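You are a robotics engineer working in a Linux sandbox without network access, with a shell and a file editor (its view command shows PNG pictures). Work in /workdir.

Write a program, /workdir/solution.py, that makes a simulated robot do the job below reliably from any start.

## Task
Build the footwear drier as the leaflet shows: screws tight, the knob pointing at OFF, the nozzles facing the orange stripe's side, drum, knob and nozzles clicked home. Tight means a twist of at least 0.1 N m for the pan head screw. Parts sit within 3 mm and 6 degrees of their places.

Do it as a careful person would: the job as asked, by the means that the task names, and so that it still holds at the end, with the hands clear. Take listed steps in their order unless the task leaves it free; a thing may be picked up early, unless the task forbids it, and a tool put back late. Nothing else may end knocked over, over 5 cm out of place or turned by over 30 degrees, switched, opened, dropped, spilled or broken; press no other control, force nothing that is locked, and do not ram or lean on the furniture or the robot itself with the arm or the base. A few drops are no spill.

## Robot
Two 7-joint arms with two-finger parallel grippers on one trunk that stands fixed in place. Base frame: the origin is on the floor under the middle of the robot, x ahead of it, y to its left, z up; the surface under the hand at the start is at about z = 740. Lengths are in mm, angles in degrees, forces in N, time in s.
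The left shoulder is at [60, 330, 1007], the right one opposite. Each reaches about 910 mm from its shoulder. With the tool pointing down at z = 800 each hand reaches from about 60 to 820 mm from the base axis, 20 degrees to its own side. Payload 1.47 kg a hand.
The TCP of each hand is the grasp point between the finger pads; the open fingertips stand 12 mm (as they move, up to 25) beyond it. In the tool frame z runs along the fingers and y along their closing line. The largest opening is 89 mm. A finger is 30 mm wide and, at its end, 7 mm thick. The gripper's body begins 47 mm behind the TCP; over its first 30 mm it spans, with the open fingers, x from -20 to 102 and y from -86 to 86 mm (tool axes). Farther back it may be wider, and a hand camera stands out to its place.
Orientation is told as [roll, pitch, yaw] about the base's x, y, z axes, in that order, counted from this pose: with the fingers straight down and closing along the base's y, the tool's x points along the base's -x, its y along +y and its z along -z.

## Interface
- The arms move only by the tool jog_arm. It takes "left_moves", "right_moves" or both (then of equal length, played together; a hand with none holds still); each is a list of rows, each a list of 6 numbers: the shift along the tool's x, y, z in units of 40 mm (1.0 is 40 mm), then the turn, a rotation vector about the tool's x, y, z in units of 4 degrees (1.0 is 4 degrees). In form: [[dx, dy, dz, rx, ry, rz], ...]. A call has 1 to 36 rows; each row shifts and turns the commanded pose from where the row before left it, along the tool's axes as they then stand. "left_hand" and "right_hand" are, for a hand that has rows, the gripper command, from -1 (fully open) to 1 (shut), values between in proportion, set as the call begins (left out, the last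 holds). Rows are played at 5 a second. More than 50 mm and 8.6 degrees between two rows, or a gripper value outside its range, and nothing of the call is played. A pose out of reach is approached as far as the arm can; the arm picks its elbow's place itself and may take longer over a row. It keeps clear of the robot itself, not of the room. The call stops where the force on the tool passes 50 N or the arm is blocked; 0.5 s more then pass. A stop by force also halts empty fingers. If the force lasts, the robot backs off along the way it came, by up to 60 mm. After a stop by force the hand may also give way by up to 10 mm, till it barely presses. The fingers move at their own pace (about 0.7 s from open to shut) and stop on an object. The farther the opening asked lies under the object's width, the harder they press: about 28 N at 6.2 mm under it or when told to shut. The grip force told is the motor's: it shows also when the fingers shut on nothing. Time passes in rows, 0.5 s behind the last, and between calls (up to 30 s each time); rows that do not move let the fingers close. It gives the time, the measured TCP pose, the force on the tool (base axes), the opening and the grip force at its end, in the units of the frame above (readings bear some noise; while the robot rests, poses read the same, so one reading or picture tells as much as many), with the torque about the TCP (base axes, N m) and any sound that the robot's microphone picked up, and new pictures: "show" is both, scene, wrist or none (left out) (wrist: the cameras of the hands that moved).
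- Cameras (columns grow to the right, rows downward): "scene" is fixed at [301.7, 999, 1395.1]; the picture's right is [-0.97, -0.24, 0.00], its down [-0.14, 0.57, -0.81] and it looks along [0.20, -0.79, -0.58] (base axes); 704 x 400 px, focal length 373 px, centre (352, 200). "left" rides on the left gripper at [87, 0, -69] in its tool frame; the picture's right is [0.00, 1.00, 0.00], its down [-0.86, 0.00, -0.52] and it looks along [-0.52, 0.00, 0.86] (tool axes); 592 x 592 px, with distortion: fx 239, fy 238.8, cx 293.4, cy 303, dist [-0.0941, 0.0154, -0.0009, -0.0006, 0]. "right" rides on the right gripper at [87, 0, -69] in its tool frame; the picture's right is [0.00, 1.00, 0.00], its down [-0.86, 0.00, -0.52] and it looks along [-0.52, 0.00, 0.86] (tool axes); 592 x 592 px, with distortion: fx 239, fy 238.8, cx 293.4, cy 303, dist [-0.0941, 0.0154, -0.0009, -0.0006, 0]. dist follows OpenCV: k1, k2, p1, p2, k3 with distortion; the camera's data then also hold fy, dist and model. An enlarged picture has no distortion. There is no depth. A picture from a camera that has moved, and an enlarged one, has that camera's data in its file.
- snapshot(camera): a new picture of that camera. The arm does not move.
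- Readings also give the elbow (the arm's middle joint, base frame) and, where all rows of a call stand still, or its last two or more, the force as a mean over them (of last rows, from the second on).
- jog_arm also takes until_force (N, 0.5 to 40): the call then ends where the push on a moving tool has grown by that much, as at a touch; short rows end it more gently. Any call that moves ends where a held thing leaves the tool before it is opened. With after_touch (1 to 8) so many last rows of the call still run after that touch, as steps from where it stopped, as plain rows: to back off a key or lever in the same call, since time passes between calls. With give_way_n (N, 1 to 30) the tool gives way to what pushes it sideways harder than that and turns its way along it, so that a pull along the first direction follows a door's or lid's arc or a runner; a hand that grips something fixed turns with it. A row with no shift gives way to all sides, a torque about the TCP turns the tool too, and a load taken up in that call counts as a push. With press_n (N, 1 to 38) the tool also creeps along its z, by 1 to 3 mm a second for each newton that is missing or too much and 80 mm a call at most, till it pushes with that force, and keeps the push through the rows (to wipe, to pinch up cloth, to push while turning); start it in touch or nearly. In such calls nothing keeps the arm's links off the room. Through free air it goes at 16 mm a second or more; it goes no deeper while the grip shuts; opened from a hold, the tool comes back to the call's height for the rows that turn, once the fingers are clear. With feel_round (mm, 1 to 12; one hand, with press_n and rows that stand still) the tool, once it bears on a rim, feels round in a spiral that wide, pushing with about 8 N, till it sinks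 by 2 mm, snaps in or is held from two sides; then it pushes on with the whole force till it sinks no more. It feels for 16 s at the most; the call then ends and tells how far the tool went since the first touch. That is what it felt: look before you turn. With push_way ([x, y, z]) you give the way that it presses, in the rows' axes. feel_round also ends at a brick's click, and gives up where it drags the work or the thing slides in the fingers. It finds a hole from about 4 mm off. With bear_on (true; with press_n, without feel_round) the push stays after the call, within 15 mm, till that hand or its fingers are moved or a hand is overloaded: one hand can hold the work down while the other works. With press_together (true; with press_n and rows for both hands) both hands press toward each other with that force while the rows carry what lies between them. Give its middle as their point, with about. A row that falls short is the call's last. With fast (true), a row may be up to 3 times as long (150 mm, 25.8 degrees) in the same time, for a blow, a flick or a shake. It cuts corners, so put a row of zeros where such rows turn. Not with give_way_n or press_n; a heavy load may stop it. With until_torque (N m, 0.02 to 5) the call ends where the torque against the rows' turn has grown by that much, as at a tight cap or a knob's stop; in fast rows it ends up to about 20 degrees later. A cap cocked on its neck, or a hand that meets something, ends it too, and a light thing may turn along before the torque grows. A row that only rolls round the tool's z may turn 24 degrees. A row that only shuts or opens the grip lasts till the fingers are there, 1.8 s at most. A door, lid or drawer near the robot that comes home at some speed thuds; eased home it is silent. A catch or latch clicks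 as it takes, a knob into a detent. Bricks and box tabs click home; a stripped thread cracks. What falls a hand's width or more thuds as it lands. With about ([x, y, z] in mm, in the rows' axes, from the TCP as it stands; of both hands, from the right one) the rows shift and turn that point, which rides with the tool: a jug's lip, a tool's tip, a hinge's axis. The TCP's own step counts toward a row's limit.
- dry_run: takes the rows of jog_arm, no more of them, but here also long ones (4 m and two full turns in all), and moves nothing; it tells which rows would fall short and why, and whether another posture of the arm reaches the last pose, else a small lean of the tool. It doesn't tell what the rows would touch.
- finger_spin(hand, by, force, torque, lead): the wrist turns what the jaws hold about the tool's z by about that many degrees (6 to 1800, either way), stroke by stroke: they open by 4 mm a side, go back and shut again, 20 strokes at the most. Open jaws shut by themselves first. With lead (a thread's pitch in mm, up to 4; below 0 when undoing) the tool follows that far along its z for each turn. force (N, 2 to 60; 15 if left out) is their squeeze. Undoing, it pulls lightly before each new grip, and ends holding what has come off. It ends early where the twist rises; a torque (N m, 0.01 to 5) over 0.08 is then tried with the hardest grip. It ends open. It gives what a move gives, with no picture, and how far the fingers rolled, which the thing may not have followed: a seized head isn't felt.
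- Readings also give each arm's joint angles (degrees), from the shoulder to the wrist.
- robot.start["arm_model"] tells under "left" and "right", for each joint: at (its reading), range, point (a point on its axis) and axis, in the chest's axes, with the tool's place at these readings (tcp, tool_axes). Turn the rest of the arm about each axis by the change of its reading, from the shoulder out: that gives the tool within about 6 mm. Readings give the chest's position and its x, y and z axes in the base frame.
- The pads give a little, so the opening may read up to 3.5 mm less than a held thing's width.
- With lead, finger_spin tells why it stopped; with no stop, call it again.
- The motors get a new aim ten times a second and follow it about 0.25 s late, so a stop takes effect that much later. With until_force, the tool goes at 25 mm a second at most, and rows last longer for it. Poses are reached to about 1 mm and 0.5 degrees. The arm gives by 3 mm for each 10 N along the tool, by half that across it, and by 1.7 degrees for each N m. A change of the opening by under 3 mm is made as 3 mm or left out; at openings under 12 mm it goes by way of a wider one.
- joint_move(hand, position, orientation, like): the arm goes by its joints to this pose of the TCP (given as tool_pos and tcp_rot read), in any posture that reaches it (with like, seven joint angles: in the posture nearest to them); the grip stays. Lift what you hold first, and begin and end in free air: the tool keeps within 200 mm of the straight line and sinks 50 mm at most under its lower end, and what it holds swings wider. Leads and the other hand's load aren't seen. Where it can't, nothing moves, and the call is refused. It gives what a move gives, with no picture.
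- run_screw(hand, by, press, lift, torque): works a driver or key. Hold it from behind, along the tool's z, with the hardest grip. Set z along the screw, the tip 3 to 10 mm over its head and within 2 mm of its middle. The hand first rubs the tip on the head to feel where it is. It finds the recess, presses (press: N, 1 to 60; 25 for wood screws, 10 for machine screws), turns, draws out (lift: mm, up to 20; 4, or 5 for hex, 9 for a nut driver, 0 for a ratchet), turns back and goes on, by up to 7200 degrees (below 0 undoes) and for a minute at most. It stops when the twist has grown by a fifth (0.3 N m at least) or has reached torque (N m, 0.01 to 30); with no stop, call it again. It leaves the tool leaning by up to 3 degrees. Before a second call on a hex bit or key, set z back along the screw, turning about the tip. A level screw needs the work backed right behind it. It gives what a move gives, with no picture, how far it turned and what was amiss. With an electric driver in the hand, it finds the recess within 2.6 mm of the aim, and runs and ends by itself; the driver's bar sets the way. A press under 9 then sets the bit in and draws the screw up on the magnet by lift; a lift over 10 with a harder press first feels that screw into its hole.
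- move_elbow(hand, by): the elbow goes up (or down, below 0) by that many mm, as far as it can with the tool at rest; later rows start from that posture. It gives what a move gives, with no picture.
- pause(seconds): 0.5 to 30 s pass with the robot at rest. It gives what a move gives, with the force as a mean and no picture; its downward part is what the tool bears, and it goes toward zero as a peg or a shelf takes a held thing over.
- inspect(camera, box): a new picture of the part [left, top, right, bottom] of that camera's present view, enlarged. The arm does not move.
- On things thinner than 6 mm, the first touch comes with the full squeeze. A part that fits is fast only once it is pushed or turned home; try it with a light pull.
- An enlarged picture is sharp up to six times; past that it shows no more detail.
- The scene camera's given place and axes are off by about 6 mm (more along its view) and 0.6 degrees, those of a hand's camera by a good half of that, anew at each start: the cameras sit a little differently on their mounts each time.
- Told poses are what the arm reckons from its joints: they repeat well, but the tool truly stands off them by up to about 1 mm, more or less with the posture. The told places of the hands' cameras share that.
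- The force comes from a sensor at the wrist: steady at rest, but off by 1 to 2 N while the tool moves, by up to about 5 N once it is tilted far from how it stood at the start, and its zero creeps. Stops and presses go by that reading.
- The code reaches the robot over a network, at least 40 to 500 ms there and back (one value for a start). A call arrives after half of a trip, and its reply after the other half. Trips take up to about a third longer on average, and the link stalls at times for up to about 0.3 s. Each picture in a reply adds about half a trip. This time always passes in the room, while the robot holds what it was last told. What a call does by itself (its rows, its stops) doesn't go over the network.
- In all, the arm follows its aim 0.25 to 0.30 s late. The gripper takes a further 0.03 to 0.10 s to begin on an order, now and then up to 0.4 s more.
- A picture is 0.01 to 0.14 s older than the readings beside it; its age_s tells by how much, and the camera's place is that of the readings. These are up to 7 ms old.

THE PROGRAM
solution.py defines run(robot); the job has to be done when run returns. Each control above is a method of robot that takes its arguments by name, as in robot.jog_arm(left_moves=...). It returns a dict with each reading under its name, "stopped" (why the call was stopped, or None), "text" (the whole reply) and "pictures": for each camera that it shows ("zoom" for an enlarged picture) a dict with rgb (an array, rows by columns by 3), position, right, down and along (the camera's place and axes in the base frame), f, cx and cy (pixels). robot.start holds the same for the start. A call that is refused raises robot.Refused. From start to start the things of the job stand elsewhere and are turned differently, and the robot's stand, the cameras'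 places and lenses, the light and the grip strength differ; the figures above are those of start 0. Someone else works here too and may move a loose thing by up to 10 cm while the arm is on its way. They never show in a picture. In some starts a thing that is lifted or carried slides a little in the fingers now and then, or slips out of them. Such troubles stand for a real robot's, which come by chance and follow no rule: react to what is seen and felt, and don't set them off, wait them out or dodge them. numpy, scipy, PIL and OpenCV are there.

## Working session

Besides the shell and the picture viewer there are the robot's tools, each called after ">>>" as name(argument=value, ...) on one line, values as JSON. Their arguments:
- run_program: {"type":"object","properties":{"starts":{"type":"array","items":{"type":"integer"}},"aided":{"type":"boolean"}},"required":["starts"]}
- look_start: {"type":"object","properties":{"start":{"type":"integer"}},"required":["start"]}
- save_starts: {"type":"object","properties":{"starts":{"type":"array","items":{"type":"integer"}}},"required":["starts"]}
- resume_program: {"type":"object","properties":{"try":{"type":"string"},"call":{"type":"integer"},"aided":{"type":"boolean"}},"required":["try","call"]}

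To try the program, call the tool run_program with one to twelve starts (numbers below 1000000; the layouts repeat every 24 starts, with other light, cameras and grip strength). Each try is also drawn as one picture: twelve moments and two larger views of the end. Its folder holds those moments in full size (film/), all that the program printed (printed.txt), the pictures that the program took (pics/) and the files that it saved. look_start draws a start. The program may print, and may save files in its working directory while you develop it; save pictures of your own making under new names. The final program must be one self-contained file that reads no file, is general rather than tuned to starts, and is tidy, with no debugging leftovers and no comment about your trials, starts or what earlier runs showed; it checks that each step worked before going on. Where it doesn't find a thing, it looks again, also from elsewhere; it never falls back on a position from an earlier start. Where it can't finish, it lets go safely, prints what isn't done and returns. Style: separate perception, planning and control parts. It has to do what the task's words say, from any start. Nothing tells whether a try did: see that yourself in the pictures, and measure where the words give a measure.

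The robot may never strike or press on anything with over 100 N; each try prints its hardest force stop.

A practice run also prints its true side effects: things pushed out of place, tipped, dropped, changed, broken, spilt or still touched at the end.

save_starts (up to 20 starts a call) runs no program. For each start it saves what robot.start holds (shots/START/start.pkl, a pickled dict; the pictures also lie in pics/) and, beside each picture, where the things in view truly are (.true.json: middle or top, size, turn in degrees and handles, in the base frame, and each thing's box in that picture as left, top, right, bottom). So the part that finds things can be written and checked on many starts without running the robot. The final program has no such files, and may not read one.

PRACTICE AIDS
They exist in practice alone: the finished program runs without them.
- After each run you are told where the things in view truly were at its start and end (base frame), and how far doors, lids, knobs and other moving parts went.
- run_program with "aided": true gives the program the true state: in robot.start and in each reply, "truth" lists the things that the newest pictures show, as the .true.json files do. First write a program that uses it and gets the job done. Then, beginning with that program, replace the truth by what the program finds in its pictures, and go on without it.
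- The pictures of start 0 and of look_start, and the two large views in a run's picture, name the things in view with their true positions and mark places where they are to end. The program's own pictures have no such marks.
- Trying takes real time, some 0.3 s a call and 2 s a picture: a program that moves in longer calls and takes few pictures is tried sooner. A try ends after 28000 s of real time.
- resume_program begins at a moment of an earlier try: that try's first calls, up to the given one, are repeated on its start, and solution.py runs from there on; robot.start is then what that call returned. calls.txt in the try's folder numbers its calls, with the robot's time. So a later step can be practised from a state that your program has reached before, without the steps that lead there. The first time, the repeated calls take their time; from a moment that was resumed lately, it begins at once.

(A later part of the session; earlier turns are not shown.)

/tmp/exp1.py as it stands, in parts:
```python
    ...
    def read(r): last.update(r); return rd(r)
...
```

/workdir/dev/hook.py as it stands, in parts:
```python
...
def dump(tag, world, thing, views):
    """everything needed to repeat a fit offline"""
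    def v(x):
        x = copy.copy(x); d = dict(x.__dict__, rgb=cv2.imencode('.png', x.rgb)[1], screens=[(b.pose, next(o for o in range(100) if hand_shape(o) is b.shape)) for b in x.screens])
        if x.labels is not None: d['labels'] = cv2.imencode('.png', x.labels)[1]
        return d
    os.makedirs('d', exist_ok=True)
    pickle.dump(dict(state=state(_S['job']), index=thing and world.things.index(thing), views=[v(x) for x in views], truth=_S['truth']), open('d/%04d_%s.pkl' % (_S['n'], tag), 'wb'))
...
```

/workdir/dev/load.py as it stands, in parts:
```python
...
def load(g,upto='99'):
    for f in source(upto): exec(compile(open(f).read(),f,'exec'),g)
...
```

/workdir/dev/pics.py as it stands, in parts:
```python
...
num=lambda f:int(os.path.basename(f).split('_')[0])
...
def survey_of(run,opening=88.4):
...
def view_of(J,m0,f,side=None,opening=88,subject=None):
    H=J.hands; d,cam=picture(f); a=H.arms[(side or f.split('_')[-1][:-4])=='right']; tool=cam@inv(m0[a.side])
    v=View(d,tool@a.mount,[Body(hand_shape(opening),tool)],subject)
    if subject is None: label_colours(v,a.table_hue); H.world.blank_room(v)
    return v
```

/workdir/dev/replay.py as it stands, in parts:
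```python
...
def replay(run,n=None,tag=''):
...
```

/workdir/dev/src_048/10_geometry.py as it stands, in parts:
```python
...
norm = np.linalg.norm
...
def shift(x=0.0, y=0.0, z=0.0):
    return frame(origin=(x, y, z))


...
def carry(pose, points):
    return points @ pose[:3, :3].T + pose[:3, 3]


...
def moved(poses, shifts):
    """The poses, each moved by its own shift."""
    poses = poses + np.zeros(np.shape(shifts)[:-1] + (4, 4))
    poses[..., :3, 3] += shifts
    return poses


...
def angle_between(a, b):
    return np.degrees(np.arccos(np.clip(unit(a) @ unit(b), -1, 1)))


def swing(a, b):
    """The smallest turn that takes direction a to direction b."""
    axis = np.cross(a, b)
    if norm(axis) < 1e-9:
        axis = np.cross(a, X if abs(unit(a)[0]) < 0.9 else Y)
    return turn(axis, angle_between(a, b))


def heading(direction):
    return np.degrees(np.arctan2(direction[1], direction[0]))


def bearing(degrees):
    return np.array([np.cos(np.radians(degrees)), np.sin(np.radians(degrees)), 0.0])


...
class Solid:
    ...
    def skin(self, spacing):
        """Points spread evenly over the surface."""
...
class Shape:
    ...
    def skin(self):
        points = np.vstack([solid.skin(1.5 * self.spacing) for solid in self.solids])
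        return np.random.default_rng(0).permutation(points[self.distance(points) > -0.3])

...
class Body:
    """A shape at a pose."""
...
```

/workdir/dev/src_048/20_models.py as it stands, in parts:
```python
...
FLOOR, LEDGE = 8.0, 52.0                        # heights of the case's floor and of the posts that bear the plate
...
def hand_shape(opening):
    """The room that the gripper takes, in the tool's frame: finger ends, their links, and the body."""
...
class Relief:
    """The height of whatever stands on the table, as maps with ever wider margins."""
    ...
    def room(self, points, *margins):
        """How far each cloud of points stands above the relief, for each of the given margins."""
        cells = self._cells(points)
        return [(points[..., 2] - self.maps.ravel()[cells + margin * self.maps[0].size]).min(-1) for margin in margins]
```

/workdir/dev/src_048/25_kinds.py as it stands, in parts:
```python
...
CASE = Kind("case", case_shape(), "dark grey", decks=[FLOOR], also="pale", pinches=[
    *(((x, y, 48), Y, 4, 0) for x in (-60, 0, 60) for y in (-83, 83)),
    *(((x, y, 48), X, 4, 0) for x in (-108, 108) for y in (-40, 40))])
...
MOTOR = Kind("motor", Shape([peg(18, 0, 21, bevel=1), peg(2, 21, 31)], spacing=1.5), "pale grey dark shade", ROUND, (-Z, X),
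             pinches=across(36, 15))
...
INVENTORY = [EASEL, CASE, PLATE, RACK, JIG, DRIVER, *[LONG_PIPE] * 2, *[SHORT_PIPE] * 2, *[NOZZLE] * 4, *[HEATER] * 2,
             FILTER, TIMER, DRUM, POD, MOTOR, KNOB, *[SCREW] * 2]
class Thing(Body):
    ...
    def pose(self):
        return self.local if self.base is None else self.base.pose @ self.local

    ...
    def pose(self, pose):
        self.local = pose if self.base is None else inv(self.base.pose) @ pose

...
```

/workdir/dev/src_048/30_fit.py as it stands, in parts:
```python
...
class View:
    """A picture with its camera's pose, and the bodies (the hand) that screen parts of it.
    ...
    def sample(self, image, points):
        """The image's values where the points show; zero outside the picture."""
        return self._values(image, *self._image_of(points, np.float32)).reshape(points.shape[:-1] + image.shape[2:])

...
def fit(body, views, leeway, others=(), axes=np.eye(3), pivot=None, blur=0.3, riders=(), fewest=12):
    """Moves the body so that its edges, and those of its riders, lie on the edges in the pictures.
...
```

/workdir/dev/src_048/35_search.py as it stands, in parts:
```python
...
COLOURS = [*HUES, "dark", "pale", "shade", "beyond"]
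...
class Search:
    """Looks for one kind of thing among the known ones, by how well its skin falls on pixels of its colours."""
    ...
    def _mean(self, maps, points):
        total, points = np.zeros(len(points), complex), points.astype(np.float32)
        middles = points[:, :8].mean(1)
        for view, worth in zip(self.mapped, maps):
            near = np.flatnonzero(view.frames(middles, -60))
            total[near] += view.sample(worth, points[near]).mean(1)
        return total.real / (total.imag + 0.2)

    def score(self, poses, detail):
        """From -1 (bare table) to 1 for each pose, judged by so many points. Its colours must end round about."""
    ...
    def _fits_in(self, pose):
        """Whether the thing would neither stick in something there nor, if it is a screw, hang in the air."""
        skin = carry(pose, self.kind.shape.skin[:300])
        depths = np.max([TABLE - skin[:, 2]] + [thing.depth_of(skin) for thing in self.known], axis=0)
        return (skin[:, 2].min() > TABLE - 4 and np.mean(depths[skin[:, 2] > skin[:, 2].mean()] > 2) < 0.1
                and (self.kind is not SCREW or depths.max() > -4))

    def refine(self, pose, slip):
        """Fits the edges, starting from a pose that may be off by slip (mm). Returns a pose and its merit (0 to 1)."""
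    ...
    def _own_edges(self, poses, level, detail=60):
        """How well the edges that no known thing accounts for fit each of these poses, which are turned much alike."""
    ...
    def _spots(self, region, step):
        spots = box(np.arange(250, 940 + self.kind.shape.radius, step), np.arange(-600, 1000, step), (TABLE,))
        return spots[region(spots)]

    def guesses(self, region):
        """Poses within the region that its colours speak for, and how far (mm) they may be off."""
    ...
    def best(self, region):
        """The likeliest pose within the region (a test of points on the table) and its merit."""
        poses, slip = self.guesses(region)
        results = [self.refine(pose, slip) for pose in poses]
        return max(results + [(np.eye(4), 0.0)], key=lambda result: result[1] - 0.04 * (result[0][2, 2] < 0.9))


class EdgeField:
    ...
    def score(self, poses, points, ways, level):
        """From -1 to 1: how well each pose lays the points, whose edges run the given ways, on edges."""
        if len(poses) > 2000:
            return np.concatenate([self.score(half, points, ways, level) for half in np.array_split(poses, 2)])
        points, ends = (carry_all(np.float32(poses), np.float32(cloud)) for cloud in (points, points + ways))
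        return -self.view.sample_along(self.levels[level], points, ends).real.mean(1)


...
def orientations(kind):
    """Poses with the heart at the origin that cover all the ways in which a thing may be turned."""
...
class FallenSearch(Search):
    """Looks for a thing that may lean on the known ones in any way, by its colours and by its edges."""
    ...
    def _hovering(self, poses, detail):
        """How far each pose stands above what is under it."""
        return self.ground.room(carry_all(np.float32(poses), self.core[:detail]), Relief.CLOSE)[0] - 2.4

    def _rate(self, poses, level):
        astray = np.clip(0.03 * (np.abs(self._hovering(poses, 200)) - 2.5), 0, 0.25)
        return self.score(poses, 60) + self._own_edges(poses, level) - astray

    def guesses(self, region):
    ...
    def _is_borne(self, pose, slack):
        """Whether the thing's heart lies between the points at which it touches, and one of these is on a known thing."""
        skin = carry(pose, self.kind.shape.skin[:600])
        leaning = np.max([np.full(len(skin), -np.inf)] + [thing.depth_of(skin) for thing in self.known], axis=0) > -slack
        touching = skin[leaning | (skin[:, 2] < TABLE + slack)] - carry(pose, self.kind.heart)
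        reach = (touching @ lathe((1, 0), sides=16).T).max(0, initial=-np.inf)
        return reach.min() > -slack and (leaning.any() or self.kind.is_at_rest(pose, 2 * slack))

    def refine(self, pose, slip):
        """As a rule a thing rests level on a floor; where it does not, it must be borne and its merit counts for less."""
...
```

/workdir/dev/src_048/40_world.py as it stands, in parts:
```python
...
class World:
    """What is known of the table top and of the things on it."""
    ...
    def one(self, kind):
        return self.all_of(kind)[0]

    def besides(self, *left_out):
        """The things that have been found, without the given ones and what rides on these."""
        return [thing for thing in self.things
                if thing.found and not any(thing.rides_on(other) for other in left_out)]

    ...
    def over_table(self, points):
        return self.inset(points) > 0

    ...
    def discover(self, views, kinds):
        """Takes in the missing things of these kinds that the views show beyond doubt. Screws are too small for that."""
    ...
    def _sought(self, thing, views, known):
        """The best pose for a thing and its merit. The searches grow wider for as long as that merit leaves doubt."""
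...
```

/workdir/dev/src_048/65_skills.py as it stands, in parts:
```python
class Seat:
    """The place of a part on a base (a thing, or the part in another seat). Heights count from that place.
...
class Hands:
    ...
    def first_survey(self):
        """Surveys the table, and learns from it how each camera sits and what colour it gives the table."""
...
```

```bash
cd /workdir; cat dev/replay.py | head -30; cat dev/sheet.py; ls runs/048_start240/pics/*.png | xargs -n1 basename | sort -n | sed -n '40,110p' | tr '\n' ' '; echo; awk '{printf "%s:%s:%s ",$1,int($2),substr($4,1,4)}' runs/048_start240/calls.txt | cut -c1-4200
```

```text
"""exec(open('/workdir/dev/replay.py').read()); W,thing,views,truth,arms = replay('028_start0',601)"""
import sys; sys.path.insert(0,'/workdir/dev')
from load import *
load(globals(),'70')
_NAMES = {'drier case': CASE, 'socket plate': PLATE, 'blower motor': MOTOR, 'blower drum': DRUM, 'heater block': HEATER, 'air filter': FILTER, 'clockwork timer': TIMER, 'scent pod': POD, 'timer knob': KNOB, 'long pipe': LONG_PIPE, 'short pipe': SHORT_PIPE, 'pan head screw': SCREW, 'air nozzle': NOZZLE}
def wrap(d): return (d + 180) % 360 - 180
def dumps(run,tag=''): return sorted(glob.glob('/workdir/runs/%s/d/*_%s*.pkl'%(run,tag)))
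def replay(run,n=None,tag=''):
    f=run if n is None else glob.glob('/workdir/runs/%s/d/%04d_%s*.pkl'%(run,n,tag))[0]
    d=pickle.load(open(f,'rb')); st=d['state']; W=World(); W.edges=st['edges']
    arms=[Arm.__new__(Arm) for _ in st['arms']]; de=lambda r: None if r is None else (arms if r[0]=='a' else W.things)[r[1]]
    for t,(l,b,fo,*more) in zip(W.things,st['things']):
        t.local,t.base,t.found=l,de(b),fo
        if more: t.__dict__.update(more[0])
    for a,x in zip(arms,st['arms']): a.__dict__.update(x); a.load=de(x['load'])
    views=[]
    for x in d['views']:
        v=View.__new__(View); v.__dict__.update(x); v.rgb=cv2.imdecode(x['rgb'],1); v.screens=[Body(hand_shape(o),p) for p,o in x['screens']]
        if x['labels'] is not None: v.labels=cv2.imdecode(x['labels'],0)
        views.append(v)
    for v in views:
        if 'subject' not in v.__dict__: v.subject=None if v.labels is not None else W.things[d['index']].heart
    W.st=st
    J=Job.__new__(Job); H=Hands.__new__(Hands); H.holster=Seat(DRIVER, W.one(JIG), shift(*HOLSTER, 11.5), entry=73); H.arms=arms; H.world=W; H.misses=collections.Counter(); H.shunned=st['shunned']
    g=globals(); w0,h0=g['World'],g['Hands']; g['World']=lambda: W; g['Hands']=lambda *a: H
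    try: J.__init__(None)
    finally: g['World'],g['Hands']=w0,h0
    for s,(t,c) in zip([s for _,_,ss in J.steps for s in ss if s],st['seats']): s.thing,s.sunk=de(t),c
    W.job=J
    return W,None if d['index'] is None else W.things[d['index']],views,d['truth'],arms
"""sheet.py RUN first last [step] [size]: pictures of a run by their numbers, as one sheet"""
import sys,glob,cv2,numpy as np,os
run=sys.argv[1]; a,b=int(sys.argv[2]),int(sys.argv[3]); step=int(sys.argv[4]) if len(sys.argv)>4 else 1; S=int(sys.argv[5]) if len(sys.argv)>5 else 266
num=lambda f:int(os.path.basename(f).split('_')[0])
fs=[f for f in sorted(glob.glob('/workdir/runs/%s/pics/*%s.png'%(run,os.environ.get('K',''))),key=num) if a<=num(f)<=b][::step]
ims=[cv2.putText(cv2.resize(cv2.imread(f),(S,S),interpolation=cv2.INTER_AREA),os.path.basename(f)[:-4],(4,14),0,0.45,(0,0,255),1) for f in fs]
n=1600//S; ims+=[np.zeros_like(ims[0])]*(-len(ims)%n); print(len(fs))
cv2.imwrite('/tmp/v.png',np.vstack([np.hstack(ims[i:i+n]) for i in range(0,len(ims),n)]))
204_zoom.png 211_right.png 212_zoom.png 223_right.png 224_zoom.png 227_right.png 228_zoom.png 237_left.png 238_zoom.png 256_left.png 257_zoom.png 261_left.png 262_zoom.png 266_right.png 267_zoom.png 279_right.png 280_zoom.png 283_right.png 284_zoom.png 288_right.png 289_zoom.png 293_left.png 298_left.png 302_left.png 305_left.png 309_left.png 313_left.png 319_right.png 323_right.png 326_right.png 329_right.png 335_left.png 336_zoom.png 340_left.png 341_zoom.png 346_right.png 347_zoom.png 353_right.png 354_zoom.png 358_right.png 359_zoom.png 363_right.png 364_zoom.png 373_left.png 376_left.png 380_left.png 385_left.png 390_left.png 397_left.png 402_right.png 406_right.png 415_right.png 419_right.png 425_right.png 426_zoom.png 431_right.png 432_zoom.png 437_left.png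 438_zoom.png 441_left.png 442_zoom.png 445_left.png 446_zoom.png 450_left.png 451_zoom.png 455_left.png 458_left.png 464_left.png 467_left.png 470_left.png 475_left.png 
1:4:jog_ 2:9:jog_ 3:10:jog_ 4:11:jog_ 5:17:jog_ 6:22:jog_ 7:24:move 8:25:paus 9:26:snap 10:30:jog_ 11:31:paus 12:32:snap 13:36:jog_ 14:37:jog_ 15:38:paus 16:39:snap 17:43:jog_ 18:45:paus 19:45:snap 20:50:jog_ 21:51:jog_ 22:52:jog_ 23:54:paus 24:54:snap 25:58:jog_ 26:59:paus 27:60:snap 28:66:jog_ 29:71:jog_ 30:72:jog_ 31:74:move 32:76:paus 33:76:snap 34:80:jog_ 35:81:paus 36:82:snap 37:85:jog_ 38:87:paus 39:87:snap 40:91:jog_ 41:93:paus 42:93:snap 43:126:jog_ 44:133:jog_ 45:135:jog_ 46:140:jog_ 47:142:paus 48:142:snap 49:143:insp 50:149:jog_ 51:153:jog_ 52:160:jog_ 53:161:paus 54:162:snap 55:163:insp 56:167:jog_ 57:171:jog_ 58:179:jog_ 59:181:jog_ 60:182:paus 61:183:snap 62:184:insp 63:185:jog_ 64:189:jog_ 65:191:jog_ 66:192:jog_ 67:194:paus 68:199:jog_ 69:201:paus 70:201:snap 71:202:insp 72:207:jog_ 73:208:paus 74:209:snap 75:209:insp 76:219:jog_ 77:225:jog_ 78:227:jog_ 79:228:jog_ 80:230:jog_ 81:231:paus 82:232:snap 83:232:insp 84:234:jog_ 85:238:jog_ 86:240:jog_ 87:242:jog_ 88:248:jog_ 89:249:jog_ 90:251:paus 91:251:snap 92:252:insp 93:254:jog_ 94:257:jog_ 95:260:jog_ 96:262:jog_ 97:264:jog_ 98:265:jog_ 99:273:jog_ 100:280:jog_ 101:282:paus 102:282:snap 103:283:insp 104:285:jog_ 105:288:jog_ 106:290:jog_ 107:292:jog_ 108:297:jog_ 109:299:jog_ 110:300:jog_ 111:301:paus 112:302:snap 113:303:insp 114:304:jog_ 115:308:jog_ 116:310:jog_ 117:312:jog_ 118:314:jog_ 119:315:jog_ 120:321:jog_ 121:327:jog_ 122:328:jog_ 123:329:paus 124:330:snap 125:331:insp 126:333:jog_ 127:336:jog_ 128:338:jog_ 129:339:jog_ 130:344:jog_ 131:349:jog_ 132:351:jog_ 133:353:paus 134:353:snap 135:354:insp 136:356:jog_ 137:359:jog_ 138:362:jog_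 139:364:jog_ 140:365:jog_ 141:367:jog_ 142:371:jog_ 143:377:jog_ 144:381:jog_ 145:382:jog_ 146:384:paus 147:384:snap 148:386:jog_ 149:390:jog_ 150:391:jog_ 151:392:jog_ 152:394:jog_ 153:396:jog_ 154:398:jog_ 155:400:jog_ 156:402:jog_ 157:404:jog_ 158:406:jog_ 159:408:jog_ 160:410:jog_ 161:411:jog_ 162:415:jog_ 163:416:paus 164:417:snap 165:418:insp 166:424:jog_ 167:426:paus 168:426:snap 169:427:insp 170:439:jog_ 171:440:jog_ 172:441:jog_ 173:449:jog_ 174:451:paus 175:451:snap 176:452:insp 177:453:jog_ 178:457:jog_ 179:459:jog_ 180:460:jog_ 181:465:jog_ 182:466:paus 183:467:jog_ 184:472:jog_ 185:474:paus 186:474:snap 187:475:insp 188:480:jog_ 189:482:paus 190:482:snap 191:483:insp 192:489:jog_ 193:490:jog_ 194:491:jog_ 195:498:jog_ 196:499:jog_ 197:501:move 198:502:paus 199:503:snap 200:503:insp 201:505:jog_ 202:509:jog_ 203:510:jog_ 204:511:jog_ 205:513:jog_ 206:515:jog_ 207:516:jog_ 208:518:jog_ 209:519:jog_ 210:521:jog_ 211:523:jog_ 212:525:jog_ 213:526:jog_ 214:528:jog_ 215:534:jog_ 216:535:paus 217:535:snap 218:536:insp 219:543:jog_ 220:544:paus 221:545:snap 222:546:insp 223:554:jog_ 224:563:jog_ 225:564:paus 226:565:snap 227:565:insp 228:567:jog_ 229:571:jog_ 230:572:jog_ 231:573:jog_ 232:582:jog_ 233:582:jog_ 234:584:paus 235:585:jog_ 236:589:jog_ 237:590:paus 238:591:snap 239:592:insp 240:595:jog_ 241:597:paus 242:597:snap 243:598:insp 244:606:jog_ 245:607:paus 246:608:snap 247:609:insp 248:622:jog_ 249:625:jog_ 250:627:paus 251:627:snap 252:631:jog_ 253:633:jog_ 254:634:jog_ 255:635:paus 256:636:snap 257:640:jog_ 258:641:paus 259:642:snap 260:646:jog_ 261:648:paus 262:648:snap 263:653:jog_ 264:654:move 265:656:paus 266:656:snap 267:660:jog_ 268:661:jog_ 269:663:paus 270:663:snap 271:669:jog_ 272:674:jog_ 273:676:move 274:678:paus 275:678:snap 276:682:jog_ 277:683:jog_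 278:685:paus 279:685:snap 280:689:jog_ 281:690:paus 282:691:snap 283:695:jog_ 284:696:paus 285:697:snap 286:705:jog_ 287:712:jog_ 288:714:jog_ 289:715:paus 290:716:snap 291:717:insp 292:720:jog_ 293:723:jog_ 294:724:paus 295:725:snap 296:726:insp 297:737:jog_ 298:745:jog_ 299:746:jog_ 300:747:paus 301:748:snap 302:749:insp 303:754:jog_ 304:756:jog_ 305:757:jog_ 306:758:paus 307:759:snap 308:760:insp 309:768:jog_ 310:769:jog_ 311:770:paus 312:771:snap 313:772:insp 314:779:jog_ 315:780:move 316:782:paus 317:782:snap 318:783:insp 319:798:jog_ 320:799:jog_ 321:800:jog_ 322:805:jog_ 323:806:jog_ 324:808:move 325:809:paus 326:810:snap 327:814:jog_ 328:815:paus 329:816:snap 330:820:jog_ 331:822:move 332:823:paus 333:824:snap 334:828:jog_ 335:829:jo
```

```bash
cd /workdir; cat > /tmp/m240.py <<'EOF'
exec(open('/workdir/dev/pics.py').read())
import time
run='048_start240'
J,m0=survey_of(run); H=J.hands; W=J.world
t=time.time(); ev=H.first_survey(); print('survey',time.time()-t, [(x.kind.name,np.round(x.pose[:3,3])) for x in W.besides()])
fs=sorted(glob.glob('/workdir/runs/%s/pics/*.png'%run),key=num)
def V(n):
    f=[f for f in fs if num(f)==n][0]; v=view_of(J,m0,f); side=f.split('_')[-1][:-4]
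    z=[g for g in fs if num(g)==n+1 and g.endswith('zoom.png')]
    return [v]+[view_of(J,m0,g,side,subject=np.array([524,264,768.])) for g in z]
groups={n:V(n) for n in (279,283,288,335,340,346,353,358,363)}
for n,g in groups.items(): print(n,np.round(g[0].eye))
case=W.one(CASE); keep=[case]
for x in W.things:
    if x is not case: x.found=False
sv=[view_of(J,m0,f) for f in fs if 293<=num(f)<=329]
case.pose,m=Search(CASE,sv,[]).best(lambda p: norm((p-(524,264,0))[:,:2],axis=1)<150); print(m)
for _ in range(2): case.pose,m=Search(CASE,sum(groups.values(),[]),[]).refine(case.pose,2.0)
print('case',np.round(case.pose[:3,3],1),heading(case.pose[:3,0]),m)
def v(x):
    return dict(x.__dict__, screens=[b.pose for b in x.screens])
pickle.dump(dict(case=case.pose,edges=W.edges,groups={n:[v(x) for x in g] for n,g in groups.items()}),open('/tmp/m240.pkl','wb'))
EOF
time python3 /tmp/m240.py; python3 dev/sheet.py 048_start240 279 289 1 400; cp /tmp/v.png /tmp/v1.png;  python3 dev/sheet.py 048_start240 335 364 1 400; python3 -c "
import cv2,numpy as np
cv2.imwrite('/tmp/v.png',np.vstack([cv2.imread('/tmp/v1.png'),cv2.imread('/tmp/v.png')]))"
```

```text
survey 15.086240768432617 [('leaflet', array([842., 178., 741.])), ('case', array([694., 138., 739.])), ('plate', array([651., 458., 739.])), ('rack', array([ 719., -128.,  740.]))]
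279 [ 524.  215. 1052.]
283 [549. 253. 938.]
288 [533. 147. 988.]
335 [712. 492. 930.]
340 [ 707.  482. 1070.]
346 [ 872.  -87. 1053.]
353 [ 859.  -36. 1053.]
358 [562. 252. 972.]
363 [545. 167. 965.]
0.701485284390562
case [545.4 224.6 739. ] 92.38655525085557 0.6769566997820735
6
12
real	0m22.969s
user	0m21.958s
sys	0m0.900s
```

View /tmp/v.png

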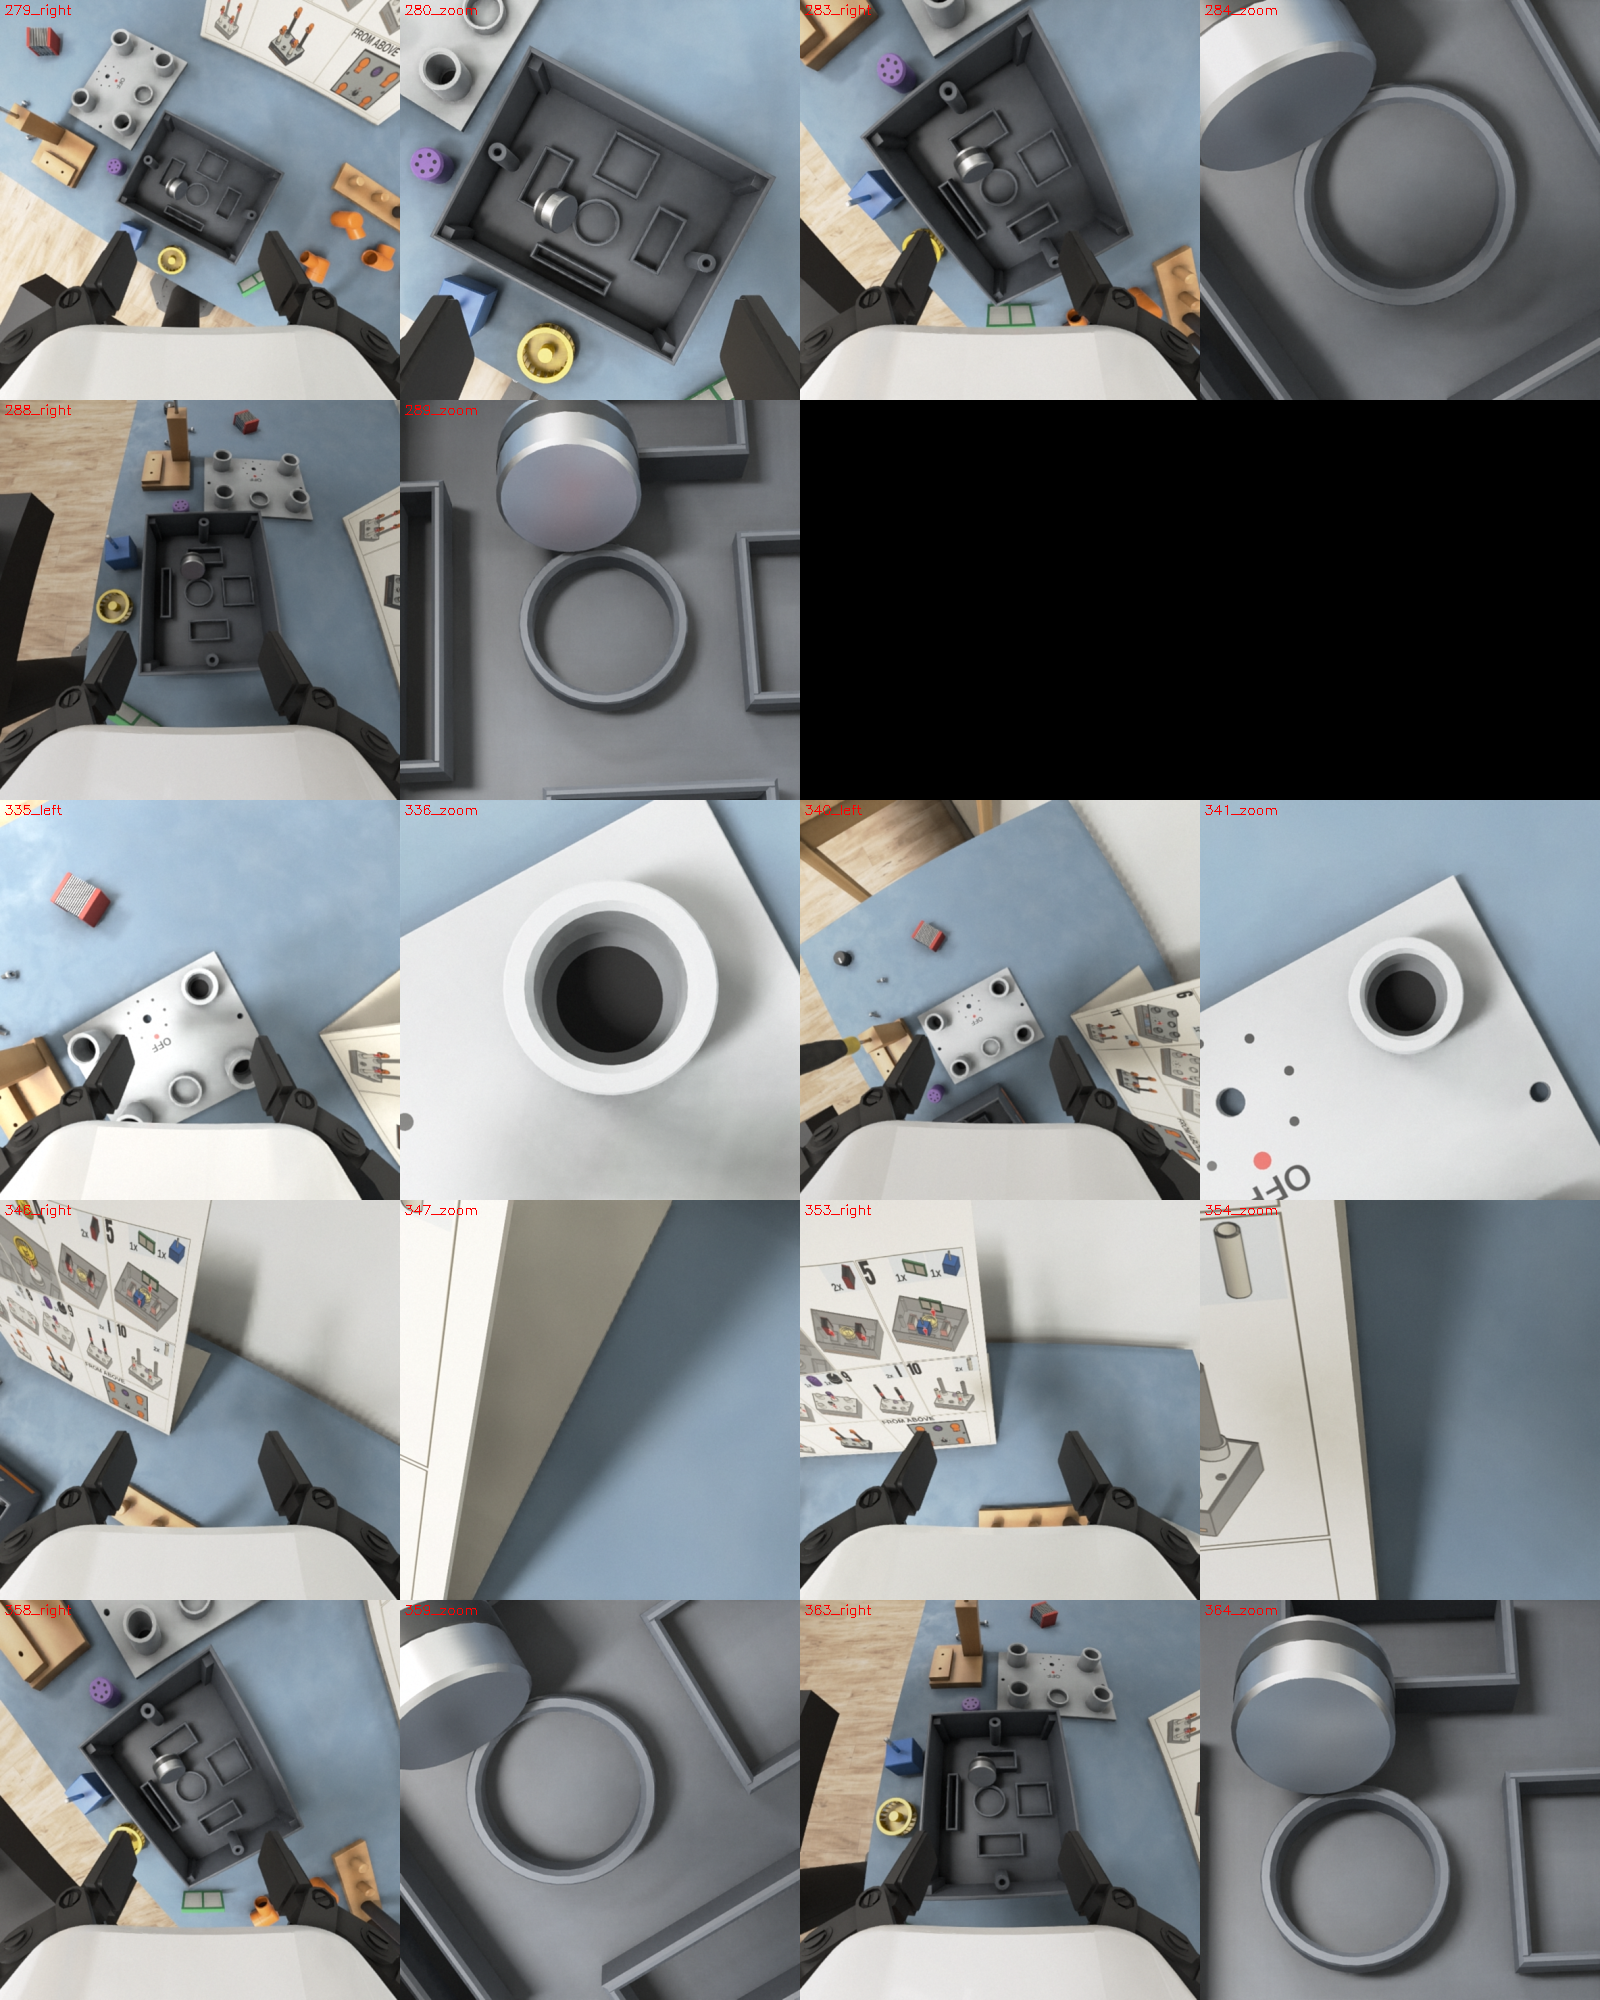

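```bash
cd /workdir; cat > /tmp/m240b.py <<'EOF'
exec(open('/workdir/dev/replay.py').read())
import time
d=pickle.load(open('/tmp/m240.pkl','rb'))
def mk(x):
    v=View.__new__(View); v.__dict__.update(x); v.screens=[Body(hand_shape(88),p) for p in x['screens']]; return v
G={n:[mk(x) for x in g] for n,g in d['groups'].items()}
W=World(); W.edges=d['edges']; case=W.one(CASE); case.pose=d['case']; case.found=True
motor=W.one(MOTOR); W.seats=[Seat(MOTOR, case, shift(0, 12, FLOOR), entry=7.5)]
def show(p): return '%s axis %s'%(np.round(carry(p,MOTOR.heart),1),np.round(p[:3,2],2))
EOF
cat > /tmp/m240c.py <<'EOF'
exec(open('/tmp/m240b.py').read())
allv=G[283]+G[288]+G[358]+G[363]
best=None
for yaw in range(60,150,20):
  for tilt in (120,135,150):
    p=moved(swing(Z,np.sin(np.radians(tilt))*bearing(yaw)+np.cos(np.radians(tilt))*Z)@shift(*-MOTOR.heart),np.array([524,262,769.]))
    r=fit(Body(MOTOR.shape,p),allv,(4,4,4,10,10,10),[case])
    if best is None or r[1]>best[1]: best=r
true=fit(Body(MOTOR.shape,best[0]),allv,(1,1,1,2,2,2),[case]); print('true',show(true[0]),true[1]); true=true[0]
pickle.dump(true,open('/tmp/m240true.pkl','wb'))
for key in ((283,),(283,288),(358,),(358,363)):
    views=sum((G[k] for k in key),[]); t=time.time()
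    F=FallenSearch(MOTOR,views,[case])
    print(key,'colour',F.score(true[None],200),'own',F._own_edges(true[None],2),F._own_edges(true[None],0),'hover',F._hovering(true[None],200),'fits',F._fits_in(true),'borne',F._is_borne(true,7),F._is_borne(true,5))
    p,m=Search.refine(F,true,1.5); print('  plain merit',m,show(p),'fallen merit',F.refine(true,1.5)[1], 'support',fit(Body(MOTOR.shape,true),views,(1.5,)*3+(4,)*3,[case])[1])
    print('  labels',collections.Counter(COLOURS[i] for i in views[0].sample(views[0].labels,carry(true,MOTOR.shape.skin[:200]))))
    g,s=F.guesses(lambda p: norm((p-(533,224,0))[:,:2],axis=1)<150)
    for p in g: print('     guess',show(p),round(F.refine(p,s)[1],2))
    print('  %.0f s'%(time.time()-t))
EOF
time python3 /tmp/m240c.py
```

```text
true [524.2 260.4 768.7] axis [-0.05  0.93 -0.37] 0.5978833388593854
(283,) colour [0.19999988] own [0.30704212] [0.35654423] hover [-5.7828736] fits True borne True True
  plain merit 0.6838596953909787 [523.9 260.4 767.1] axis [-0.07  0.9  -0.43] fallen merit 0.6238596953909787 support 0.6954427827426438
  labels Counter({'dark': 131, 'grey': 39, 'pale': 30})
     guess [564.2 346.8 811.4] axis [-0.01 -0.83 -0.56] 0.0
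     guess [565.9 359.6 757.2] axis [0.05 0.84 0.53] 0.0
     guess [571.5 321.7 814.5] axis [-0.02  0.85  0.53] 0.43
     guess [566.8 347.9 808.7] axis [0.12 0.84 0.53] 0.0
     guess [562.1 346.5 808.3] axis [-0.18 -0.34 -0.92] 0.0
     guess [563.3 348.5 814.9] axis [-0.37 -0.35  0.86] 0.0
     guess [495.2 280.5 765.8] axis [-0.94 -0.03  0.34] 0.24
     guess [497.8 225.5 781.2] axis [ 0.96  0.05 -0.26] 0.29
  2 s
(283, 288) colour [0.19999985] own [0.26156592] [0.32108334] hover [-5.7828736] fits True borne True True
  plain merit 0.5609864254774428 [524.4 260.4 769.4] axis [-0.05  0.93 -0.36] fallen merit 0.5009864254774428 support 0.6551434225176477
  labels Counter({'dark': 131, 'grey': 39, 'pale': 30})
     guess [563.9 346.2 811.2] axis [-0.04 -0.85 -0.53] 0.0
     guess [562.3 347.9 816.1] axis [-0.04 -0.98  0.2 ] 0.0
     guess [562.3 348.7 813.5] axis [-0.05  0.86 -0.51] 0.0
     guess [563.  344.9 814.8] axis [-0.15  0.97  0.19] 0.36
     guess [559.9 331.1 816.6] axis [0.28 0.59 0.76] 0.35
     guess [638.7 340.3 812.1] axis [-0.76 -0.64  0.13] 0.0
     guess [624.3 347.1 813.8] axis [-0.7 -0.4  0.6] 0.0
     guess [445.1 211.9 756.8] axis [-0.91 -0.32  0.26] 0.25
  3 s
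(358,) colour [0.19999988] own [0.31797403] [0.28506362] hover [-5.7828736] fits True borne True True
  plain merit 0.6562875670667293 [523.4 260.7 766.7] axis [-0.09  0.91 -0.41] fallen merit 0.5962875670667294 support 0.649754609477752
  labels Counter({'dark': 130, 'grey': 44, 'pale': 26})
     guess [575.1 326.3 815.6] axis [0.02 0.88 0.48] 0.4
     guess [568.1 360.1 757.1] axis [0.09 0.86 0.49] 0.0
     guess [557.3 349.2 808.5] axis [0.63 0.61 0.48] 0.0
     guess [479.2 104.7 814.3] axis [ 0.32  0.64 -0.7 ] 0.43
     guess [607.  349.  810.4] axis [0.57 0.53 0.62] 0.0
     guess [587.2 359.7 757.1] axis [0.09 0.84 0.53] 0.0
     guess [634.1 347.2 815.3] axis [-0.31  0.83  0.46] 0.0
     guess [480.1 107.2 818.1] axis [-0.37 -0.6   0.7 ] 0.44
  2 s
(358, 363) colour [0.19999985] own [0.3106374] [0.31945145] hover [-5.7828736] fits True borne True True
  plain merit 0.6333709221728723 [524.2 260.5 768.9] axis [-0.06  0.9  -0.42] fallen merit 0.5733709221728722 support 0.6558442934755516
  labels Counter({'dark': 130, 'grey': 44, 'pale': 26})
     guess [627.3 327.8 814.7] axis [-0.06  0.89  0.46] 0.25
     guess [567.  347.1 814.5] axis [0.45 0.52 0.73] 0.0
     guess [614.6 349.4 810.8] axis [-0.06 -0.88 -0.46] 0.0
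     guess [574.8 324.5 815.9] axis [-0.03  0.87  0.49] 0.24
     guess [496.5 277.6 768. ] axis [-0.94  0.13  0.3 ] 0.22
     guess [515.6 199.  768.1] axis [-0.98  0.    0.21] 0.2
     guess [563.7 359.9 759. ] axis [0.07 0.87 0.49] 0.0
     guess [481.6 207.5 808.1] axis [ 0.91  0.06 -0.41] 0.27
  3 s
real	0m13.470s
user	0m13.360s
sys	0m0.104s
```

```bash
cd /workdir; cat >> /tmp/m240b.py <<'EOF'
if os.path.exists('/tmp/m240known.pkl'):
    for t,p in zip(W.things,pickle.load(open('/tmp/m240known.pkl','rb'))):
        if p is not None and t is not motor: t.pose,t.found=p,True
EOF
cat > /tmp/m240k.py <<'EOF'
exec(open('/workdir/dev/pics.py').read())
run='048_start240'
J,m0=survey_of(run); H=J.hands; W=J.world; H.first_survey()
fs=sorted(glob.glob('/workdir/runs/%s/pics/*.png'%run),key=num)
sv=[view_of(J,m0,f) for f in fs if 293<=num(f)<=329]
W.one(CASE).pose=pickle.load(open('/tmp/m240.pkl','rb'))['case']
W.discover(sv,[k for k in INVENTORY if k is not MOTOR])
print([(x.kind.name,np.round(x.pose[:2,3]).tolist()) for x in W.besides()])
pickle.dump([t.pose if t.found else None for t in W.things],open('/tmp/m240known.pkl','wb'))
EOF
cat > /tmp/m240d.py <<'EOF'
exec(open('/tmp/m240b.py').read())
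true=pickle.load(open('/tmp/m240true.pkl','rb')); th=carry(true,MOTOR.heart); known=W.besides(motor)
region=lambda p: (norm((p-(533,224,0))[:,:2],axis=1)<150)&W.over_table(p)
for key in ((283,),(283,288),(358,),(358,363)):
    views=sum((G[k] for k in key),[]); t=time.time()
    F=FallenSearch(MOTOR,views,known); self=F
    turns, radius = orientations(self.kind), self.kind.shape.radius
    step = np.clip(radius / 6, 3, 6); spots = self._spots(region, step)
    spots[:, 2] -= self.ground.room(spots[:, None], Relief.CLOSE)[0]
    worth = np.max([self._mean(self.skin, (spots + share * radius * Z)[:, None]) for share in (0.15, 0.4, 0.7, 1)], axis=0)
    n=len(spots); spots = spots[np.argsort(-worth)[:min(self.BUDGET // len(turns), (worth > 0.1).sum())]]
    print(key,'turns',len(turns),'step',step,'spots',n,(worth>0.1).sum(),len(spots),'nearest',norm((spots-th)[:,:2],axis=1).min())
    near=self._spots(lambda p: norm((p-th)[:,:2],axis=1)<5,step)
    tr=np.vstack([moved(t,near) for t in turns if angle_between(t[:3,2],true[:3,2])<16]); tr[:,2,3]-=self._hovering(tr,50)
    r=np.array([(self.score(x[None],20)+self._own_edges(x[None],0,20))[0] for x in tr]); print('  near best',r.max(),show(tr[r.argmax()]),'true rate',self._rate(true[None],0),self._rate(true[None],2))
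    top=[]
    for turned in turns:
        trials = moved(turned, spots); trials[:, 2, 3] -= self._hovering(trials, 50)
        top.append((self.score(trials, 20) + self._own_edges(trials, 0, 20)).max())
    print('  tops',np.sort(top)[::-1][[0,10,50]])
    g,s=F.guesses(region)
    for p in g: print('     guess',show(p),round(F._rate(p[None],2)[0],2),round(F.refine(p,s)[1],2))
    motor.pose=case.pose@shift(z=LEDGE); motor.found=False; p,m=W._sought(motor,views,known); print('  sought',show(p),m,'%.0f s'%(time.time()-t))
EOF
time python3 /tmp/m240k.py; time python3 /tmp/m240d.py; grep -n "class Relief" -A45 dev/src/*.py | cut -d- -f3- | head -70
```

```text
[('leaflet', [842.0, 178.0]), ('case', [545.0, 225.0]), ('plate', [651.0, 458.0]), ('rack', [719.0, -128.0]), ('jig', [468.0, 501.0]), ('screwdriver', [495.0, 533.0]), ('long pipe', [720.0, -160.0]), ('long pipe', [722.0, -223.0]), ('short pipe', [700.0, -346.0]), ('short pipe', [476.0, -116.0]), ('nozzle', [640.0, -50.0]), ('nozzle', [640.0, -296.0]), ('nozzle', [604.0, -146.0]), ('nozzle', [508.0, -56.0]), ('heater', [668.0, 680.0]), ('heater', [416.0, -130.0]), ('filter', [452.0, 46.0]), ('timer', [407.0, 291.0]), ('drum', [404.0, 203.0]), ('pod', [502.0, 382.0]), ('knob', [458.0, 735.0])]
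(283,) turns 128 step 3.958991173406568 spots 4508 3566 3566 nearest 1.6826025472610162
  near best 0.4907932119710047 [527.1 263.1 780. ] axis [-0.1   0.98 -0.16] true rate [0.4580579] [0.40855579]
  tops [0.9376862  0.78634859 0.65377824]
     guess [526.2 313.6 805.6] axis [ 0.03 -0.93 -0.36] 0.7 0.19
     guess [497.8 225.5 781.2] axis [ 0.96  0.05 -0.26] 0.68 0.29
     guess [495.1 279.9 765.6] axis [-0.94  0.04  0.35] 0.68 0.24
     guess [544.6 277.3 777.2] axis [0.04 0.98 0.19] 0.67 0.15
     guess [488.8 138.5 788.2] axis [ 0.61 -0.7   0.37] 0.66 0.13
     guess [570.3 318.7 813.5] axis [0.04 0.85 0.53] 0.65 0.32
     guess [481.2 239.8 810.5] axis [ 0.91 -0.09 -0.4 ] 0.63 0.2
     guess [581.4 311.3 767.1] axis [0.   0.93 0.37] 0.58 -0.01
  sought [534.7 227.4 762.2] axis [ 0.02 -0.12  0.99] 0.2980151295247422 6 s
(283, 288) turns 128 step 3.958991173406568 spots 4508 3470 3470 nearest 1.6826025472610162
  near best 0.4847114341191939 [527.1 259.1 777.5] axis [-0.1   0.98 -0.16] true rate [0.42259698] [0.36307957]
  tops [0.71846667 0.618567   0.55936573]
     guess [480.7 221.4 807.7] axis [ 0.92 -0.01 -0.39] 0.6 0.18
     guess [521.4 313.8 802.2] axis [-0.04 -0.94 -0.34] 0.6 -0.03
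     guess [488.8 137.9 792.7] axis [ 0.54 -0.74  0.4 ] 0.57 -0.06
     guess [495.3 279.1 762.9] axis [-0.95  0.11  0.3 ] 0.57 0.08
     guess [563.2 346.1 810. ] axis [ 0.53 -0.75 -0.4 ] 0.56 0.05
     guess [513.9 231.4 770.1] axis [-0.98  0.01  0.22] 0.56 0.11
     guess [483.1 193.1 805.9] axis [ 0.87 -0.1  -0.49] 0.53 0.07
     guess [571.4 362.9 761. ] axis [ 0.02 -0.86 -0.51] 0.55 -0.1
  sought [534.8 223.5 760.6] axis [ 0.28 -0.21  0.94] 0.14185845360173677 10 s
(358,) turns 128 step 3.958991173406568 spots 4508 3599 3599 nearest 1.6826025472610162
  near best 0.5000670688492853 [523.2 259.1 772.8] axis [-0.2   0.85 -0.49] true rate [0.38657729] [0.4194877]
  tops [0.93576778 0.80456827 0.70826395]
     guess [494.  278.7 762.7] axis [-0.93  0.07  0.35] 0.73 0.25
     guess [516.  314.1 809.7] axis [ 0.19 -0.92 -0.35] 0.75 0.25
     guess [607.8 289.1 809.5] axis [0.95 0.05 0.32] 0.64 0.17
     guess [609.6 250.7 810.3] axis [0.94 0.04 0.33] 0.67 0.17
     guess [499.4 216.8 780.9] axis [ 0.96  0.05 -0.27] 0.67 0.35
     guess [532.6 314.1 809.7] axis [-0.11 -0.95 -0.29] 0.71 0.05
     guess [514.2 306.6 770.5] axis [-0.08  0.95  0.29] 0.65 0.23
     guess [616.6 234.7 810.3] axis [-0.95 -0.05 -0.32] 0.67 0.28
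  sought [534.9 227.2 763.5] axis [ 0.06 -0.11  0.99] 0.2985849014405989 7 s
(358, 363) turns 128 step 3.958991173406568 spots 4508 3561 3561 nearest 1.6826025472610162
  near best 0.5139335052900007 [523.2 259.1 771.2] axis [ 0.11  0.92 -0.37] true rate [0.4209651] [0.41215106]
  tops [0.84274104 0.65872441 0.57469233]
     guess [494.3 279.  763.1] axis [-0.95  0.05  0.32] 0.63 0.23
     guess [499.  215.5 778.7] axis [ 0.97 -0.01 -0.25] 0.62 0.29
     guess [480.6 221.5 808.7] axis [ 0.92  0.02 -0.4 ] 0.58 0.32
     guess [486.6 142.9 789.9] axis [ 0.9   0.02 -0.43] 0.58 0.08
     guess [482.1 306.6 792.5] axis [ 0.09 -0.68  0.73] 0.58 -0.09
     guess [499.4 159.2 763.3] axis [-0.96 -0.09  0.27] 0.57 0.08
     guess [609.3 216.7 806.3] axis [0.83 0.17 0.53] 0.56 0.03
     guess [604.7 286.1 797.7] axis [ 0.95 -0.16  0.26] 0.54 -0.09
  sought [498.2 211.3 778.9] axis [ 0.96  0.04 -0.28] 0.2591172564071293 11 s
dev/src/20_models.py:140:class Relief:
    """The height of whatever stands on the table, as maps with ever wider margins."""

    CELL, CORNER, SIZE = 2.0, np.float32([100, -800]), (600, 1000)
    MARGINS = [(0, 0), (2, 0.6), (4, 3), (10, 8), (26, 20), (60, 50), (130, 110)]       # sideways and upward
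    CLOSE, NARROW, WIDE, FOREARM, SAGGING = 1, 3, 4, 5, 6

    def __init__(self, bodies, floor=TABLE):
        top = np.full(self.SIZE, floor, np.float32)
        for body in bodies:
            skin = body.skin().astype(np.float32)
            np.maximum.at(top.ravel(), self._cells(skin), skin[:, 2])
        maps, rounds = [], 0
        for sideways, upward in self.MARGINS:
            for rounds in range(rounds + 1, int(sideways / self.CELL) + 1):
                top = cv2.dilate(top, cv2.getStructuringElement(cv2.MORPH_RECT if rounds % 2 else cv2.MORPH_CROSS, (3, 3)))
            maps.append(top + upward)
        self.maps = np.array(maps)

    def _cells(self, points):
        rows, columns = (np.clip(((points[..., axis] - self.CORNER[axis]) / self.CELL).astype(np.int32), 0, size - 1)
                         for axis, size in enumerate(self.SIZE))
        return rows * self.SIZE[1] + columns

    def room(self, points, *margins):
        """How far each cloud of points stands above the relief, for each of the given margins."""
        cells = self._cells(points)
        return [(points[..., 2] - self.maps.ravel()[cells + margin * self.maps[0].size]).min(-1) for margin in margins]
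real	0m36.858s
user	0m35.751s
sys	0m1.100s

real	0m36.486s
user	0m36.272s
sys	0m0.208s
```

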